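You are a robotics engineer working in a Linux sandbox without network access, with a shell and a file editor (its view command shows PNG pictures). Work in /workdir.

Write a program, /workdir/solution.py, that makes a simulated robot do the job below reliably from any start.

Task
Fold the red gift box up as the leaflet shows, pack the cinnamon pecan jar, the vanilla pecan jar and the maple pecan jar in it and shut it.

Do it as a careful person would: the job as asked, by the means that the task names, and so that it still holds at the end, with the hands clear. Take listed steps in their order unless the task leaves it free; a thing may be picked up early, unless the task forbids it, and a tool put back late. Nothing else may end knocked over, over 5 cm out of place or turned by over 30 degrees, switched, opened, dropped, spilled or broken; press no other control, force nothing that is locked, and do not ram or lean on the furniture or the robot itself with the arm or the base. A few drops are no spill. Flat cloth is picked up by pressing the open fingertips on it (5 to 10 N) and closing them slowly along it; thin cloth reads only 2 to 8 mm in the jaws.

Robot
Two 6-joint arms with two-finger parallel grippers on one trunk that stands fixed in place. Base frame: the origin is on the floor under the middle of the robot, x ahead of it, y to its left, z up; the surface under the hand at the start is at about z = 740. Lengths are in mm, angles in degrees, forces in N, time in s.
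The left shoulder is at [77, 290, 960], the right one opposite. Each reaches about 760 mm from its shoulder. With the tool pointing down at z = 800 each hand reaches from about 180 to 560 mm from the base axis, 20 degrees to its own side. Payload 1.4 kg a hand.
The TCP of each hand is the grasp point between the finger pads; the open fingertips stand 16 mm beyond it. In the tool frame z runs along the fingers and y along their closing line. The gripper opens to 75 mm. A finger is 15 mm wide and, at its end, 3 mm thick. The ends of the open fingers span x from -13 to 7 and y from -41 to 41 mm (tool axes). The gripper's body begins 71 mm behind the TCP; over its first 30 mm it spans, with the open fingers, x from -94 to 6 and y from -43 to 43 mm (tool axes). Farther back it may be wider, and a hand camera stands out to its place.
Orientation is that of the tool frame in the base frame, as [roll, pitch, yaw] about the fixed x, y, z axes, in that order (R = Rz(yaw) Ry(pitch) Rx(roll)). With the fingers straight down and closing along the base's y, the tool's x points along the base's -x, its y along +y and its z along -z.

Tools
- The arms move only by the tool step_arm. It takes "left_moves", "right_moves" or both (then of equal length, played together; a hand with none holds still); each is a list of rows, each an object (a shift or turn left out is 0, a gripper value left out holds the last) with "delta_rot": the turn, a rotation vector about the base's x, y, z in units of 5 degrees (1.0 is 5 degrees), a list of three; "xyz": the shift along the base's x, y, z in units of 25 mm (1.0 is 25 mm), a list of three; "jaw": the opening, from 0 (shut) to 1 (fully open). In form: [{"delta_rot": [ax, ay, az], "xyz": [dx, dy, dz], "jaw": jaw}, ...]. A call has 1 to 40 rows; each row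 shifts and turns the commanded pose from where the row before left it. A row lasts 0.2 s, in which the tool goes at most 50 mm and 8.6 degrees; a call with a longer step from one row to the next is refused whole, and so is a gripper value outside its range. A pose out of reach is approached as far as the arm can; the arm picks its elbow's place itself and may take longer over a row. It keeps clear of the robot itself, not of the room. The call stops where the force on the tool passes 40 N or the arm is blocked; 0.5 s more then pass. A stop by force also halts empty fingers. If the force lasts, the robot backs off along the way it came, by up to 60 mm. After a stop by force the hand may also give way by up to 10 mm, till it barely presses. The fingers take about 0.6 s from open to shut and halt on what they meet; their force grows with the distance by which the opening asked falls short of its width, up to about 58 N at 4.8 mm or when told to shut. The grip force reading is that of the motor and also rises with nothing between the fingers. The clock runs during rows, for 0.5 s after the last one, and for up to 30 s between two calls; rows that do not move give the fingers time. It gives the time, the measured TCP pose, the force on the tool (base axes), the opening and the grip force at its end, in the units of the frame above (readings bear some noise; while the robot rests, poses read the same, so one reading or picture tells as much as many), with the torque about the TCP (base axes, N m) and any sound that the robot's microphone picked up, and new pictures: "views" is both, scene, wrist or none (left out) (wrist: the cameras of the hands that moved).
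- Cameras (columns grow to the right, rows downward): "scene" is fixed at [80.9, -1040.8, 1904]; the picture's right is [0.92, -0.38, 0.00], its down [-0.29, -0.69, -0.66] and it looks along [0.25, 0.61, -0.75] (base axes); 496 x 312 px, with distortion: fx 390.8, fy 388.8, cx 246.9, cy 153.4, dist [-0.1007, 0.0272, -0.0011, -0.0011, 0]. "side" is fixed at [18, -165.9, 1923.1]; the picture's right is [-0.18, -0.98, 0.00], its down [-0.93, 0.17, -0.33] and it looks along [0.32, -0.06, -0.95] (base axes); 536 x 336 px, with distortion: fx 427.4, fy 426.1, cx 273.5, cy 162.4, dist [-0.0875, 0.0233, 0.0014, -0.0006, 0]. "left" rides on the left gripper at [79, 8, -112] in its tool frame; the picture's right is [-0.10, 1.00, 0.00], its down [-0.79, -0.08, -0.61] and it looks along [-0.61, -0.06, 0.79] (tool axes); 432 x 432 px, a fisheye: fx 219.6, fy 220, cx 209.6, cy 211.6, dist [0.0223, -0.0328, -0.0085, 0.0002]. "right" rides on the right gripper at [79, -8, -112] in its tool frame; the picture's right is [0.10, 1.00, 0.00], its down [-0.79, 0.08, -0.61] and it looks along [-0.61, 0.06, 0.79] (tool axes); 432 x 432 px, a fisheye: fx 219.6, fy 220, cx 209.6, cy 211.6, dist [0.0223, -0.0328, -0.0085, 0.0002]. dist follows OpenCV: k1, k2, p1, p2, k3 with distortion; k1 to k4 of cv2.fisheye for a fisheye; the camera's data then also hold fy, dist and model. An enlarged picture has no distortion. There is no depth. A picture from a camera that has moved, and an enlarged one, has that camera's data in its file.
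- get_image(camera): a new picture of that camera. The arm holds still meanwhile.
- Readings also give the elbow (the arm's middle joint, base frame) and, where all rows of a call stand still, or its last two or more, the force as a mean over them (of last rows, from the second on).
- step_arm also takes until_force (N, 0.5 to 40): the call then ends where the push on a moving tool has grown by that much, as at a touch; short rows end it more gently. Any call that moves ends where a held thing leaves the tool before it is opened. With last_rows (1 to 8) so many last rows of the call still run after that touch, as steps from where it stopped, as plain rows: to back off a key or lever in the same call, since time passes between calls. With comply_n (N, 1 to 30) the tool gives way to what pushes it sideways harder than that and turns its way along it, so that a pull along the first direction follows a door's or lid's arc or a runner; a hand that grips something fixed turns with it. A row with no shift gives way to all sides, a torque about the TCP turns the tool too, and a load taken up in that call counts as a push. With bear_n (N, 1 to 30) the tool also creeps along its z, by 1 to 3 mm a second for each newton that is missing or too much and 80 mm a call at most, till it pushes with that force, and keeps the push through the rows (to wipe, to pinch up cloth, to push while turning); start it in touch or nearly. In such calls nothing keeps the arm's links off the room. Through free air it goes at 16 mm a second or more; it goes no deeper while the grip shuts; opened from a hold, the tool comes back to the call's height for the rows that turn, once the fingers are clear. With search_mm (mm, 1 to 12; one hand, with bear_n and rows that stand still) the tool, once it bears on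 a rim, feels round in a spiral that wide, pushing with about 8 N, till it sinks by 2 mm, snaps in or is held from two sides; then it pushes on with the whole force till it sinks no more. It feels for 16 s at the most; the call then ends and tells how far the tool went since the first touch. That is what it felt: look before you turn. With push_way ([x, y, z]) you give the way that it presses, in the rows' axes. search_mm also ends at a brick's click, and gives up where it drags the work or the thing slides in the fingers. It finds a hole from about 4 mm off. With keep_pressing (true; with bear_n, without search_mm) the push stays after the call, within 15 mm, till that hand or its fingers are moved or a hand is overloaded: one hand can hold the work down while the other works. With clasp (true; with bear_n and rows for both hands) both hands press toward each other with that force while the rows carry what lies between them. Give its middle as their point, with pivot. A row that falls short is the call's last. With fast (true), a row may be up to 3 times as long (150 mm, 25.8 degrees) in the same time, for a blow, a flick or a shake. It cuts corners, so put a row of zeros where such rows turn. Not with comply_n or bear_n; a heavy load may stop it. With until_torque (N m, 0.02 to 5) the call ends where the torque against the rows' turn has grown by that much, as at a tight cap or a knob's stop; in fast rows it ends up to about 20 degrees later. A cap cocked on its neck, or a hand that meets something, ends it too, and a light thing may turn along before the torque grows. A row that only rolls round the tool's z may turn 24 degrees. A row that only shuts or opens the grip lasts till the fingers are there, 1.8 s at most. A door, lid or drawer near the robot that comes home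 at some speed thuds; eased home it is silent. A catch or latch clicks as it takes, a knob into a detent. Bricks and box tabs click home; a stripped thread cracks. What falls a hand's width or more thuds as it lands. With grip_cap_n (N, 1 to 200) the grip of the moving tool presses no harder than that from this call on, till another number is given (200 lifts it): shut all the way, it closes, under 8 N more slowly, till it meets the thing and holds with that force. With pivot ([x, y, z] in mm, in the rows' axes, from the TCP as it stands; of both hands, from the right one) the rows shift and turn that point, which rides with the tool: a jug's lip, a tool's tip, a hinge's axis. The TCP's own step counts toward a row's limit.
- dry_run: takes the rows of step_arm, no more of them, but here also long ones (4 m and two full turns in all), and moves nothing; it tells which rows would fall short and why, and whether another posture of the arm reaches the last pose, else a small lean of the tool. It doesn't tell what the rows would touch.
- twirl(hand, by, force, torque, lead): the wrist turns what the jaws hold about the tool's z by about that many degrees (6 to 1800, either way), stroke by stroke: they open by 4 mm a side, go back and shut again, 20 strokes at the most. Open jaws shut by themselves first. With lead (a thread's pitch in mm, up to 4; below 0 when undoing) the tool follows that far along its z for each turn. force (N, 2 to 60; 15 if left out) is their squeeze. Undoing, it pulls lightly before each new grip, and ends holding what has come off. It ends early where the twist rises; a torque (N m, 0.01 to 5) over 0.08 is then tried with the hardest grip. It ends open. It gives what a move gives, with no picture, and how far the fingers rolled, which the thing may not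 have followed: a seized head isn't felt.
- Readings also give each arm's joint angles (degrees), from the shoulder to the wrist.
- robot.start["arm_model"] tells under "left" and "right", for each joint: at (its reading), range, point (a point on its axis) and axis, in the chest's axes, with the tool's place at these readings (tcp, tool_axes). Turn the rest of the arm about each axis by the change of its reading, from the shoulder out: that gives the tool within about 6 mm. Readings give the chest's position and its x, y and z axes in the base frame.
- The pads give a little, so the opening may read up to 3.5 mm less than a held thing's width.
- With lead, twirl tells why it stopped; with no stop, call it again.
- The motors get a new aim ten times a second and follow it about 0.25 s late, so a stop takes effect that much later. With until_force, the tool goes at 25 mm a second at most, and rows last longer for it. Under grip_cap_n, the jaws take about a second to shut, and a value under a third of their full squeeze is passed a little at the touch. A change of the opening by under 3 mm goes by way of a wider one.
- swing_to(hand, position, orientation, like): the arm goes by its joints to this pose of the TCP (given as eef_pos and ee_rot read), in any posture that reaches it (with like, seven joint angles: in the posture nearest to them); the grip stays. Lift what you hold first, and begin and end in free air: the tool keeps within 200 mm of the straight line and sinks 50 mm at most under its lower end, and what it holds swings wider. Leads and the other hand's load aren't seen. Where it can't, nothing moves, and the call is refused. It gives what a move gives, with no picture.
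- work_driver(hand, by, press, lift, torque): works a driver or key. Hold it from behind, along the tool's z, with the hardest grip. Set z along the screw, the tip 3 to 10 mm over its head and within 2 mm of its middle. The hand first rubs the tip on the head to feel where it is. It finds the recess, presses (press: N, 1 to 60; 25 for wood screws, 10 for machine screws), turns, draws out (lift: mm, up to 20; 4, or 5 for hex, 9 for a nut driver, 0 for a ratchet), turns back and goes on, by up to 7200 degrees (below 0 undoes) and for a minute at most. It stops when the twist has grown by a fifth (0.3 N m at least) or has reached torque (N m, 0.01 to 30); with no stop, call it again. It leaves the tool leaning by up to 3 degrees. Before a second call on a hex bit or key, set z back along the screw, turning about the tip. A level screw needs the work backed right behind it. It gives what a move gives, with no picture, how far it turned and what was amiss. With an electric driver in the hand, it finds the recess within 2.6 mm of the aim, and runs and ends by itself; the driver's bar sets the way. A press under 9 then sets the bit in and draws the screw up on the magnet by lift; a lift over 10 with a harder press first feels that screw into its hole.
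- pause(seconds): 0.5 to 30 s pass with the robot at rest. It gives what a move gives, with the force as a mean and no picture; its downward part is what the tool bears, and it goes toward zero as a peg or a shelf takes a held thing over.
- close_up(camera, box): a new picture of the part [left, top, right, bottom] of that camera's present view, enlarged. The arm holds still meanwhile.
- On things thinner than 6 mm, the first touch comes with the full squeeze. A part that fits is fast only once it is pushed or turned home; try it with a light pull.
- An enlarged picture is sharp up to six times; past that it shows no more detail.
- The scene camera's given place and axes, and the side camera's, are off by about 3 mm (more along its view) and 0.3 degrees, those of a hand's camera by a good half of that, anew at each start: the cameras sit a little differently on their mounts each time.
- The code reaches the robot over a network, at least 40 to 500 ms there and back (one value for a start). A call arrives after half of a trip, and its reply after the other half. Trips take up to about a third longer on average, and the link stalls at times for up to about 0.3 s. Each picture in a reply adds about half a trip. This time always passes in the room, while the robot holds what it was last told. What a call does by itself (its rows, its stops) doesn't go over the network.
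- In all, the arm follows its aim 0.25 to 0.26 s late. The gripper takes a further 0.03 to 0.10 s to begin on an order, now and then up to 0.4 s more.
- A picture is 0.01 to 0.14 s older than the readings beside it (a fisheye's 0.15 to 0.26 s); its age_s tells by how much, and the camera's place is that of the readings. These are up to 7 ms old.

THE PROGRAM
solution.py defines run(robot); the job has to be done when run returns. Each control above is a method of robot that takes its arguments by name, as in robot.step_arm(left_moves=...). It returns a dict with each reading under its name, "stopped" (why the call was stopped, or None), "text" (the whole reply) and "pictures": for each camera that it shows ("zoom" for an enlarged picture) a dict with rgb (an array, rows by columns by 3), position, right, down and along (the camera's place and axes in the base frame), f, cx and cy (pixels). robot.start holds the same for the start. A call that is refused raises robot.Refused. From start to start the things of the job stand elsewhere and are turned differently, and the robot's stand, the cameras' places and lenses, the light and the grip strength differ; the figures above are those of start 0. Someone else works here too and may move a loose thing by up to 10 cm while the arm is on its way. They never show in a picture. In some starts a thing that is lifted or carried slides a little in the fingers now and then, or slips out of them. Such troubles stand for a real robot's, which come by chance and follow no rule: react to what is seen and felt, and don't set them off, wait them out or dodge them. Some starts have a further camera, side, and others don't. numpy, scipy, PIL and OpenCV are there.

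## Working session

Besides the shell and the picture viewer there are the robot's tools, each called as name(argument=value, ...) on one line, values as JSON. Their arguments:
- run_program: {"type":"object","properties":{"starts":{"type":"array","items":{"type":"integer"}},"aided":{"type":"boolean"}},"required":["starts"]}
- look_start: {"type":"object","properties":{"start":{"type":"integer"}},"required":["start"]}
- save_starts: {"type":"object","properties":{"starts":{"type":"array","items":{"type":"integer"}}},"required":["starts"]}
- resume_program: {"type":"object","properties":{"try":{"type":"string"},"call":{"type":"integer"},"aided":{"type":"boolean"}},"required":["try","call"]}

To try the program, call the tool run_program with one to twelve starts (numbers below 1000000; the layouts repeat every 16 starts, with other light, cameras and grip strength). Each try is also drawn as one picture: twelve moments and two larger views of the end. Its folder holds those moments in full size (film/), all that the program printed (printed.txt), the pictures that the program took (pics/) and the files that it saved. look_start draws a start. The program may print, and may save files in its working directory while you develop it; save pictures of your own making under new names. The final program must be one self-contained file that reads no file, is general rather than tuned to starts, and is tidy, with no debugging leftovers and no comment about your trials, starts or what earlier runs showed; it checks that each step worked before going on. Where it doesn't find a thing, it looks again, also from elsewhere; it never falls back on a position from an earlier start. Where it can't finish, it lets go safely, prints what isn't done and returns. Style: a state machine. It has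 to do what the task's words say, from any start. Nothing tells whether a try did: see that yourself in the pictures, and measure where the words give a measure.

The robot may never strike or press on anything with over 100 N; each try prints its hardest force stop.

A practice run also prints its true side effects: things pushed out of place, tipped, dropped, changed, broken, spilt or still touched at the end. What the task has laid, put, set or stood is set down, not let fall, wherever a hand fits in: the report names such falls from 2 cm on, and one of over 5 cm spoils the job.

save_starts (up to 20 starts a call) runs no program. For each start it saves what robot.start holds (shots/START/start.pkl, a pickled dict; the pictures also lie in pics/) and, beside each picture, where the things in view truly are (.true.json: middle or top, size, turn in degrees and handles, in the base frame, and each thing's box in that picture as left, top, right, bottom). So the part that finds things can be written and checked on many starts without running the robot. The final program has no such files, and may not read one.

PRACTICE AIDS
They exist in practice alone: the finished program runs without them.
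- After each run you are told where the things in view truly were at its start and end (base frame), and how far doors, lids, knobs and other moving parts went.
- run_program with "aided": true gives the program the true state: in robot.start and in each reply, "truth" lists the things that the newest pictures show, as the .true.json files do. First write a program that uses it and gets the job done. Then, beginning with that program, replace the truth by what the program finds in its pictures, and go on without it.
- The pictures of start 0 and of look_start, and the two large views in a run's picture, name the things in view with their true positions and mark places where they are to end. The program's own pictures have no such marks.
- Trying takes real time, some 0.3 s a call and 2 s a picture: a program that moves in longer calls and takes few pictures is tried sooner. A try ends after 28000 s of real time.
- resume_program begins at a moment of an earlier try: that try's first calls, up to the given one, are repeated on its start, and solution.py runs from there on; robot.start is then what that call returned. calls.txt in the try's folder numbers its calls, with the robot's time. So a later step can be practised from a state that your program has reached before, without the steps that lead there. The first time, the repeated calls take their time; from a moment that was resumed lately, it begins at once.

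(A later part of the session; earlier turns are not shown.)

```bash
cd /workdir && wc -l dev/*.py && cat dev/e9.py
```

```text
   73 dev/base.py
   43 dev/cal1.py
   23 dev/cal2.py
   11 dev/dog.py
   26 dev/e1.py
    6 dev/e10.py
   31 dev/e2.py
   15 dev/e3.py
   17 dev/e4.py
   18 dev/e5.py
   20 dev/e6.py
   25 dev/e7.py
   18 dev/e8.py
    4 dev/e9.py
   71 dev/exp.py
   77 dev/fake.py
  190 dev/fold.py
   58 dev/model.py
   10 dev/mont.py
  118 dev/move.py
    5 dev/off.py
   66 dev/see.py
   18 dev/stiff.py
  943 total
SAVED = '047_start9/full'
def trial(rig, box, L, R):
    wings(rig, Box(425, 0, 0)); pin(rig, R); keep(rig, 'flap')
    tuck(rig, L); rig.go({h: [goal(box, h, (-150, 400, 150), 10, 0, -60)] for h in (L, R)}); rig.robot.pause(seconds=3); snap(rig, 'end', (0, 0, 60), 80, cams=('scene', 'side'))
```

```bash
cd /workdir && cat dev/base.py dev/model.py dev/see.py dev/move.py
```

```text
import numpy as np, cv2, pickle, time, re
from scipy.spatial.transform import Rotation as Rot
from scipy.optimize import least_squares

HANDS = ('left', 'right')
DOWN = np.diag([-1.0, 1.0, -1.0])
def rv(v): return Rot.from_rotvec(np.radians(np.asarray(v, float))).as_matrix()
def rx(a): return rv([a, 0, 0])
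def ry(a): return rv([0, a, 0])
def rz(a): return rv([0, 0, a])
def logr(R): return np.degrees(Rot.from_matrix(R).as_rotvec())
def unit(v): v = np.asarray(v, float); return v / np.linalg.norm(v)
def V(*a): return np.array(a, float)
def read_pose(r, h):
    return np.array(r[h + '_eef_pos'], float), Rot.from_euler('xyz', r[h + '_ee_rot'], degrees=True).as_matrix()

class Cam:
    def __init__(s, p):
        s.rgb = p.get('rgb'); s.pos = np.array(p['position'], float)
        R = np.array([p['right'], p['down'], p['along']], float).T
        u, _, vt = np.linalg.svd(R); s.R = u @ vt
        s.f = V(p['f'], p.get('fy', p['f'])); s.c = V(p['cx'], p['cy'])
        s.model = p.get('model'); s.dist = np.array(p.get('dist', np.zeros(5)), float)
    def pix(s, d):
        if s.model == 'fisheye':
            r = np.hypot(d[..., 0], d[..., 1]) + 1e-9; t = np.minimum(np.arctan2(r, d[..., 2]), 1.35); k = s.dist; t2 = t * t
            td = t * (1 + t2 * (k[0] + t2 * (k[1] + t2 * (k[2] + t2 * k[3]))))
            return d[..., :2] * (td / r)[..., None] * s.f + s.c
        z = np.maximum(d[..., 2], 1e-3); x = d[..., 0] / z; y = d[..., 1] / z
        if s.model:
            k1, k2, p1, p2, k3 = s.dist; r2 = np.minimum(x * x + y * y, 2.5); g = 1 + r2 * (k1 + r2 * (k2 + r2 * k3))
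            x, y = x * g + 2 * p1 * x * y + p2 * (r2 + 2 * x * x), y * g + p1 * (r2 + 2 * y * y) + 2 * p2 * x * y
        return np.stack([x, y], -1) * s.f + s.c
    def project(s, P): return s.pix((np.asarray(P, float) - s.pos) @ s.R)
    def dirs(s, uv):
        uv = np.asarray(uv, float); n = (uv - s.c) / s.f
        if s.model == 'fisheye':
            td = np.linalg.norm(n, axis=-1) + 1e-9; t = td.copy(); k = s.dist
            for _ in range(12):
                t2 = np.minimum(t * t, 1.8); t = td / (1 + t2 * (k[0] + t2 * (k[1] + t2 * (k[2] + t2 * k[3]))))
            return np.concatenate([n * (np.sin(t) / td)[..., None], np.cos(t)[..., None]], -1)
        d = np.concatenate([n, np.ones(n.shape[:-1] + (1,))], -1)
        if s.model:
            for _ in range(10): d[..., :2] += (uv - s.pix(d)) / s.f
        return d / np.linalg.norm(d, axis=-1, keepdims=True)
    def rays(s, uv): return s.dirs(uv) @ s.R.T
    def on_plane(s, uv, z):
        d = s.rays(uv); return s.pos + d * ((z - s.pos[2]) / d[..., 2])[..., None]

def axrot(a, deg):
    t = np.radians(deg); K = np.array([[0, -a[2], a[1]], [a[2], 0, -a[0]], [-a[1], a[0], 0]])
    return np.eye(3) + np.sin(t) * K + (1 - np.cos(t)) * K @ K
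class Arm:
    J = [0, 1, 3, 4, 5, 6]
    def __init__(s, m, chest=(0, 0, 960)):
        s.at = np.array(m['at'])[s.J]; s.range = np.array(m['range'])[s.J]
        s.point = np.array(m['point'])[s.J] + chest; s.axis = np.array([unit(m['axis'][j]) for j in s.J])
        s.tcp = np.array(m['tcp']) + chest; u, _, vt = np.linalg.svd(np.array(m['tool_axes']).T); s.R0 = u @ vt
    def fk(s, q):
        R = np.eye(3); t = np.zeros(3); P = []; A = []
        for i in range(6):
            P.append(R @ s.point[i] + t); A.append(R @ s.axis[i])
            Q = axrot(s.axis[i], q[i] - s.at[i]); t = t + R @ (s.point[i] - Q @ s.point[i]); R = R @ Q
        return R @ s.tcp + t, R @ s.R0, np.array(P), np.array(A)
    def ik(s, p, R, q=None):
        q = (s.at if q is None else q).copy()
        for _ in range(60):
            p0, R0, P, A = s.fk(q); e = np.r_[p - p0, 200 * np.radians(logr(R @ R0.T))]
            if np.linalg.norm(e) < 0.05: break
            Jm = np.vstack([np.cross(A, p0 - P).T, 200 * A.T])
            dq = np.degrees(np.linalg.solve(Jm.T @ Jm + 30 * np.eye(6), Jm.T @ e)); dq *= min(1, 20 / max(np.abs(dq).max(), 1e-9))
            q = np.clip(q + dq, s.range[:, 0], s.range[:, 1])
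        return q, np.linalg.norm(e)
TABLE = 740.0
def _panels():
    def both(half): return half + [(x, -y) for x, y in half[::-1]]
    P = {'base': (None, None, None, both([(-56.5, 103.2), (56.5, 103.2)])),
         'front': ('base', (-56.5, 0), (-1, 0), both([(-56.5, 100.7), (-121.7, 100.7), (-121.7, 11), (-116.2, 9.5), (-112.2, 5.5), (-110.7, 0.5)])),
         'back': ('base', (56.5, 0), (1, 0), both([(56.5, 100.7), (121.7, 100.7)])),
         'lid': ('back', (121.7, 0), (1, 0), both([(121.7, 92.5), (231.6, 92.5)])),
         'flap': ('lid', (231.6, 0), (1, 0), both([(231.6, 87.7), (266, 87.7), (275.2, 85.9), (283, 80.7), (288.2, 72.9), (290, 63.7)]))}
    ear = [(60, 100), (60, 148), (64, 152), (103.5, 152), (118, 127), (119.5, 100)]
    for k, s in (('L', 1), ('R', -1)):
        def side(poly): return [(x, s * y) for x, y in poly]
        P['outer' + k] = ('base', (0, s * 103.2), (0, s), side([(-56.5, 103.2), (-58, 109), (-58, 168.6), (58, 168.6), (58, 109), (56.5, 103.2)]))
        P['top' + k] = ('outer' + k, (0, s * 168.2), (0, s), side([(-53.7, 168.2), (-53.7, 175.1), (53.7, 175.1), (53.7, 168.2)]))
        P['inner' + k] = ('top' + k, (0, s * 175.1), (0, s), side([(-53.7, 175.1), (-51, 238.2), (51, 238.2), (53.7, 175.1)]))
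        P['fear' + k] = ('front', (0, s * 100), (0, s), side([(-x, y) for x, y in ear]))
        P['bear' + k] = ('back', (0, s * 100), (0, s), side(ear))
        P['wing' + k] = ('lid', (0, s * 92), (0, s), side([(124.5, 92), (125.5, 103), (129, 113), (135, 123), (144, 132), (171, 148), (205, 148), (224.5, 92)]))
    return P
PANELS = _panels()
CREASES = [n for n in PANELS if n != 'base']

def frames(ang):
    """Each panel's (R, t): flat sheet coordinates (z = 0 mid-card) to box coordinates (z = 0 on the table)."""
    F = {'base': (np.eye(3), V(0, 0, 1.5))}
    for n in CREASES:
        par, h, o, _ = PANELS[n]; R, t = F[par]; h = V(h[0], h[1], 0)
        Q = axrot((o[1], -o[0], 0), ang.get(n, 0.0)); F[n] = (R @ Q, t + R @ (h - Q @ h))
    return F

def _samples(gap=5.0):
    idx, pts, nrm = [], [], []
    for i, (n, (_, _, _, poly)) in enumerate(PANELS.items()):
        poly = np.array(poly, float); sg = np.sign(cv2.contourArea(poly.astype('f4'), True))
        for a, b in zip(poly, np.roll(poly, -1, 0)):
            L = np.linalg.norm(b - a); k = int(round(L / gap)); d = (b - a) / L
            for t in (np.arange(k) + .5) / max(k, 1):
                idx.append(i); pts.append(np.r_[a + t * (b - a), 0]); nrm.append([sg * d[1], -sg * d[0], 0])
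    return np.array(idx), np.array(pts), np.array(nrm)
S_IDX, S_PTS, S_NRM = _samples()
def _masks():
    M = np.zeros((len(PANELS), 900, 1000), np.uint8)
    for m, (_, _, _, poly) in zip(M, PANELS.values()):
        cv2.fillPoly(m, [np.round((np.array(poly)[:, ::-1] + (250, 140)) * 2).astype('i4')], 1)
    return M
MASKS = _masks()
def inside(i, xy):
    return MASKS[i][np.clip(np.round((xy[..., 0] + 140) * 2), 0, 899).astype(int), np.clip(np.round((xy[..., 1] + 250) * 2), 0, 999).astype(int)] > 0
def first_hit(F, eye, D):
    """Distance along each unit ray D from eye (box coordinates) to the first panel."""
    best = np.full(len(D), np.inf)
    for i, (R, t) in enumerate(F.values()):
        e = (eye - t) @ R; d = D @ R; k = (np.sign(e[2]) * 1.5 - e[2]) / (d[:, 2] + 1e-12)
        best = np.where((k > 0) & (k < best) & inside(i, e[:2] + k[:, None] * d[:, :2]), k, best)
    return best
def redness(rgb):
    a = rgb.astype('f4'); c = a[..., 0] - 2 * a[..., 1] + a[..., 2]
    return c, c / (a.sum(-1) + 30)
def sample(img, uv): return cv2.remap(img, uv[..., 0].astype('f4'), uv[..., 1].astype('f4'), cv2.INTER_LINEAR, borderMode=cv2.BORDER_REPLICATE)
class Box:
    """Where the box lies and how far each crease is folded."""
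    def __init__(s, x, y, yaw, ang=None):
        s.x, s.y, s.yaw = x, y, yaw; s.ang = dict.fromkeys(CREASES, 0.0); s.ang.update(ang or {})
    @property
    def R(s): return rz(s.yaw)
    @property
    def t(s): return V(s.x, s.y, TABLE)
    def world(s, p): return np.asarray(p, float) @ s.R.T + s.t
    def local(s, p): return (np.asarray(p, float) - s.t) @ s.R
    def vec(s): return np.r_[s.x, s.y, s.yaw, [s.ang[n] for n in CREASES]]
    @staticmethod
    def of(v): return Box(v[0], v[1], v[2], dict(zip(CREASES, v[3:])))
    def placed(s):
        F = frames(s.ang); Rb = axrot((0, 0, 1), s.yaw)
        return Rb @ np.array([f[0] for f in F.values()]), np.array([f[1] for f in F.values()]) @ Rb.T + s.t

def put(placed, idx, pts): return np.einsum('nij,nj->ni', placed[0][idx], pts) + placed[1][idx]

def outline_matches(cam, box, rad):
    """Points of the box's outline in this view, each with the red-to-background edge found near it."""
    pl = box.placed(); F = frames(box.ang); eye = box.local(cam.pos)
    face = np.sign(((cam.pos - pl[1]) * pl[0][:, :, 2]).sum(1))
    pts = S_PTS + np.outer(face[S_IDX], (0, 0, 1.5))
    u = cam.project(put(pl, S_IDX, pts)); t = cam.project(put(pl, S_IDX, pts + np.cross(S_NRM, (0, 0, 1)))) - u
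    n = np.c_[t[:, 1], -t[:, 0]] / (np.linalg.norm(t, axis=1)[:, None] + 1e-9)
    n *= np.sign(((cam.project(put(pl, S_IDX, pts + S_NRM)) - u) * n).sum(1))[:, None]
    H, W = cam.rgb.shape[:2]
    ok = (u > 4).all(1) & (u < (W - 5, H - 5)).all(1) & ((put(pl, S_IDX, pts) - cam.pos) @ cam.R[:, 2] > 20)
    if cam.model == 'fisheye': ok &= np.linalg.norm(u - cam.c, axis=1) < 215
    i = np.flatnonzero(ok)
    for px in (1.5, 4):
        i = i[np.isinf(first_hit(F, eye, cam.rays(u[i] + px * n[i]) @ box.R))]
    if not len(i): return i, pts[i], u[i], n[i], 0
    u, n = u[i], n[i]
    if not hasattr(cam, 'red'): cam.red = redness(cam.rgb) + (cam.rgb[..., 1].astype('f4'),)
    ks = np.arange(-rad - 2.5, rad + 2.51, .5); L = u[:, None] + ks[None, :, None] * n[:, None]
    C, rho, G = (sample(im, L) for im in cam.red)
    good = (rho[:, :-10] > .17) & (rho[:, 10:] < .08) & (G[:, 10:] > np.maximum(G[:, :-10] * 1.2, 70))
    k = np.argmax(np.where(good, (rho[:, 3:-7] - rho[:, 7:-3]) - np.abs(ks[5:-5]) * .002, -9), 1); j = np.arange(len(k)); ok = good[j, k]
    Wn = np.stack([C[j, k + m] for m in range(11)], 1); d = np.maximum(Wn[:, :-1] - Wn[:, 1:], 0) ** 2 + 1e-6
    off = ks[k] + (d * (np.arange(10) * .5 + .25)).sum(1) / d.sum(1)
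    return S_IDX[i[ok]], pts[i[ok]], (u + n * off[:, None])[ok], n[ok], len(i)

def fit_box(cams, box, sd_box, sd_cams, radii=(12, 8, 5, 3, 3)):
    """Refines the box, and the cameras in place, from the outline. Returns the box, its spread, the cameras' covariances and the matches per view."""
    nb = 3 + len(CREASES); x0 = np.r_[box.vec(), np.zeros(6 * len(cams))]; x = x0.copy()
    sd = np.r_[sd_box, np.ravel([[a] * 3 + [b] * 3 for a, b in sd_cams])]; free = np.flatnonzero(sd > 0)
    home = [(c.pos.copy(), c.R.copy()) for c in cams]
    def set_cams(x):
        for k, c in enumerate(cams):
            c.pos = home[k][0] + x[nb + 6 * k:nb + 6 * k + 3]; c.R = rv(x[nb + 6 * k + 3:nb + 6 * k + 6]) @ home[k][1]
    def resid(x):
        set_cams(x); pl = Box.of(x[:nb]).placed()
        return np.concatenate([((c.project(put(pl, m[0], m[1])) - m[2]) * m[3]).sum(1) for c, m in zip(cams, M)])
    for rad in radii:
        set_cams(x); M = [outline_matches(c, Box.of(x[:nb]), rad) for c in cams]
        r0 = resid(x); J = np.stack([(resid(x + .01 * (np.arange(len(x)) == k)) - r0) / .01 for k in free], 1); dx = np.zeros(len(free))
        for it in range(8):
            w = 1 / (1 + ((r0 + J @ dx) / (rad / (1 + .7 * it))) ** 2) / (rad / 3) ** 2
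            A = J.T @ (J * w[:, None]) + np.diag(sd[free] ** -2.0)
            dx = np.linalg.solve(A, -J.T @ (w * r0) - (x - x0)[free] / sd[free] ** 2)
        x[free] += dx
    r = np.abs(resid(x)); cov = np.zeros((len(x), len(x))); cov[np.ix_(free, free)] = np.linalg.inv(A)
    hits = [int((p < 1.5).sum()) for p in np.split(r, np.cumsum([len(m[0]) for m in M])[:-1])]
    return Box.of(x[:nb]), np.sqrt(np.diag(cov))[:nb], [cov[nb + 6 * k:nb + 6 * k + 6, nb + 6 * k:nb + 6 * k + 6] for k in range(len(cams))], hits
TIP, NOSE = (0, 0, 16), (6.5, 0, 16)
UP = V(0, 0, 1)
def lean_and_spin(R, side):
    axis = np.cross(UP, -R[:, 2]); lean = axis / (np.linalg.norm(axis) + 1e-12) * np.degrees(np.arccos(np.clip(-R[2, 2], -1, 1)))
    Q = rv(-lean) @ R @ DOWN
    return V(lean[0], lean[1], (np.degrees(np.arctan2(Q[1, 0], Q[0, 0])) + 40 * side + 180) % 360 - 180 - 40 * side)
def axes(w): return rv((w[0], w[1], 0)) @ rz(w[2]) @ DOWN
def goal(box, hand, p, out=0, back=0, spin=0, jaw=0, on=TIP, push=(0, 0, 0)):
    s = hand.side; m = V(1, s, 1); R = box.R @ rx(-s * out) @ ry(-back) @ rz(s * spin) @ DOWN
    return box.world(m * p) - R @ (m * on), R, jaw, box.R @ (m * push)
class Trouble(Exception):
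    """A step cannot go on as planned."""
class Hand:
    """One arm: its kinematics, its calibration and the pose it was last sent to."""
    PRIOR = V(1.5, 1.5, 1.5, 4, 4, 4, 15, 15, 15, 1.5, 1.5)
    STIFF = V(250, 350, 330, 13, 12.5, 10)
    push = np.zeros(3)
    def __init__(s, name, start):
        s.name = name; s.arm = Arm(start['arm_model'][name], start['chest position'])
        s.info = np.diag(s.PRIOR ** -2.0); s.sum = s.info @ np.r_[np.zeros(9), 1, 1.5]; s.cal = np.zeros(11)
        s.jaw = start[name + '_opening']; s.nudge = np.zeros(3); s.update(start); s.rebase()
    @property
    def side(s): return 1 if s.name == 'left' else -1
    def point(s, on=TIP):
        p, R = s.pose(); return p + R @ (V(*on) * (1, s.side, 1))
    def update(s, r):
        s.read = read_pose(r, s.name); s.q = np.array(r[s.name + '_joint angles'])[Arm.J]
        s.force = np.array(r[s.name + '_force']); s.opening = r[s.name + '_opening']
    def rebase(s):
        s.cmd = s.read; s.aim = s.pose(); s.bias = np.zeros(6); s.push = np.zeros(3)
    def sag(s, q):
        p, R, P, A = s.arm.fk(q); com = p + R @ V(-44, 0, -130)
        return V(*[0.0069 * A[j] @ np.cross(com - P[j], (0, 0, -1)) for j in (3, 4)])
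    def offsets(s, q): return s.cal[:6] + np.r_[0, 0, 0, s.cal[9:] * s.sag(q), 0]
    def pose(s):
        q = s.arm.ik(*s.read, s.q)[0]; p0, R0 = s.arm.fk(q)[:2]; p, R = s.arm.fk(q + s.offsets(q))[:2]
        return s.read[0] + p - p0 + s.cal[6:9] + s.nudge, R @ R0.T @ s.read[1]
    def to_read(s, p, R, q, push):
        p = p - s.cal[6:9] - s.nudge; off = s.offsets(q); s.arm.range += off[:, None]
        qt, miss = s.arm.ik(p, R, q + off); s.arm.range -= off[:, None]
        q = qt - s.offsets(qt); pr, Rr, P, A = s.arm.fk(q)
        pr, Rr = s.arm.fk(q + np.degrees(np.cross(A, pr + 16 * Rr[:, 2] - P) @ push / 1000 / s.STIFF))[:2]
        return pr, Rr, q, miss
    def camera(s, pic):
        c = Cam(pic); p, R = s.pose(); Q = R @ s.read[1].T
        c.pos = p + Q @ (c.pos - s.read[0]); c.R = Q @ c.R; return c
    def learn(s, before, cam, cov):
        p, R = s.pose(); w = logr(cam.R @ before.R.T); seen = cam.pos + rv(w) @ (p - before.pos)
        p0, _, P, A = s.arm.fk(s.q + s.offsets(s.q)); J = np.vstack([np.radians(np.cross(A, p0 - P).T), A.T])
        X = np.c_[J, np.eye(6)[:, :3], J[:, 3:5] * s.sag(s.q)]; err = np.r_[seen - p + s.nudge, w]
        W = np.linalg.inv(np.diag(V(1, 1, 1, .25, .25, .25) ** 2) + cov)
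        s.info += X.T @ W @ X; s.sum += X.T @ W @ (err + X @ s.cal); s.cal = np.linalg.solve(s.info, s.sum)
        s.nudge = s.nudge + seen - s.pose()[0]
        s.aim = s.pose(); s.bias = np.r_[s.cmd[0] - s.read[0], logr(s.cmd[1] @ s.read[1].T)]
        return err

class Rig:
    """Both arms, moved along paths of true poses."""
    def __init__(s, robot):
        s.robot = robot; s.r = robot.start; s.hands = {h: Hand(h, s.r) for h in HANDS}
    def take(s, r):
        s.r = r
        for h in s.hands.values(): h.update(r)
    def go(s, paths, step=35.0, turn=8.0, tries=3, **options):
        """paths: for each hand a list of (position, axes, opening, push); lists are played together."""
        count = max(len(p) for p in paths.values())
        paths = {h: list(p) + [p[-1]] * (count - len(p)) for h, p in paths.items()}
        rows = {h: [] for h in paths}; legs_of = []; states = [{h: (h.aim, h.cmd, h.push) for h in paths}]; q = {h: h.q for h in paths}
        for k in range(count):
            first = {h: np.r_[h.aim[0], lean_and_spin(h.aim[1], h.side), h.jaw, h.push] for h in paths}
            legs = {h: np.r_[p[k][0], lean_and_spin(p[k][1], h.side), p[k][2], p[k][3]] - first[h] for h, p in paths.items()}
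            n = int(max(max(np.linalg.norm(d[:3]) / step, np.linalg.norm(d[3:6]) / turn, np.linalg.norm(d[7:]) / 8) for d in legs.values()) + .99) or 1
            for t in np.arange(1, n + 1) / n:
                steps = {}
                for h in paths:
                    v = first[h] + t * legs[h]; h.aim = v[:3], axes(v[3:6]); h.jaw = v[6]; h.push = v[7:]
                    p, R, q[h], miss = h.to_read(*h.aim, q[h], h.push); p = p + h.bias[:3]; R = rv(h.bias[3:]) @ R
                    if miss > 12: raise Trouble('the %s hand cannot reach %s %s' % (h.name, np.round(v[:6]), q[h]))
                    steps[h] = p - h.cmd[0], logr(R @ h.cmd[1].T); h.cmd = p, R
                parts = int(max(max(np.linalg.norm(d) / 49, np.linalg.norm(w) / 8.5) for d, w in steps.values())) + 1
                legs_of += [k] * parts; states += [{h: (h.aim, h.cmd, h.push) for h in paths}] * parts
                for h, (d, w) in steps.items():
                    rows[h] += [{'xyz': (d / 25 / parts).tolist(), 'delta_rot': (w / 5 / parts).tolist(), 'jaw': float(np.clip(h.jaw / 75, 0, 1))}] * parts
        for k in range(0, len(next(iter(rows.values()))), 40):
            s.take(s.robot.step_arm(**{h.name + '_moves': r[k:k + 40] for h, r in rows.items()}, **options))
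            if s.r['stopped'] or 'out of reach' in s.r['text']:
                row = min(k + int(re.search(r'row (\d+)', s.r['text'] + ' row 1')[1]), len(legs_of)) - 1
                for h in paths:
                    h.aim, h.cmd, h.push = states[row][h]; h.jaw = 75 * rows[h][row]['jaw']
                    if s.r['stopped']: h.rebase()
                if 'left the tool' in (s.r['stopped'] or '') and tries: return s.go({h: p[legs_of[row]:] for h, p in paths.items()}, step, turn, tries - 1, **options)
                raise Trouble(s.r['stopped'] or 'out of reach')
        record(s)
        return True
    def settle(s, hands, tol=1.0, tries=3):
        for _ in range(tries):
            todo = {}
            for h in hands:
                p, R = h.pose(); err = np.r_[h.aim[0] - p, logr(h.aim[1] @ R.T)]
                if np.abs(err[:3]).max() > tol or np.abs(err[3:]).max() > 1.5:
                    h.bias += .9 * np.clip(err, -15, 15); todo[h] = [(*h.aim, h.jaw, h.push)]
            if not todo: return
            s.go(todo)
    def shift(s, moves, jaw=None, push=None, **options):
        return s.go({h: [(h.aim[0] + d, h.aim[1], h.jaw if jaw is None else jaw, h.push if push is None else push)] for h, d in moves.items()}, **options)
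    def travel(s, goals, height):
        """Up, over at a height that clears the work, and down."""
        def raised(p, R, jaw): return p + UP * max(TABLE + height - (p + 16 * R[:, 2])[2], 0), R, jaw, np.zeros(3)
        ok = s.go({h: [raised(*h.aim, h.jaw), raised(*g[:3]), g] for h, g in goals.items()}); s.settle(goals); return ok
    def land(s, hands, drop, force):
        """Sets the fingertips down by drop and presses with that force."""
        s.shift({h: -drop * UP for h in hands}, step=6); s.shift({h: 0 * UP for h in hands}, push=-min(force, 16) * UP)
        for _ in range(6):
            lack = {h: force - h.force[2] for h in hands if abs(force - h.force[2]) > 2.5}
            if not lack: break
            s.shift({h: -UP * np.clip((f - force - h.push[2]) / 2.2, -5, 4) for h, f in lack.items()}, push=-force * UP)
        return not lack
    def wrist(s, name): return s.hands[name].camera(s.robot.get_image(camera=name)['pictures'][name])
```

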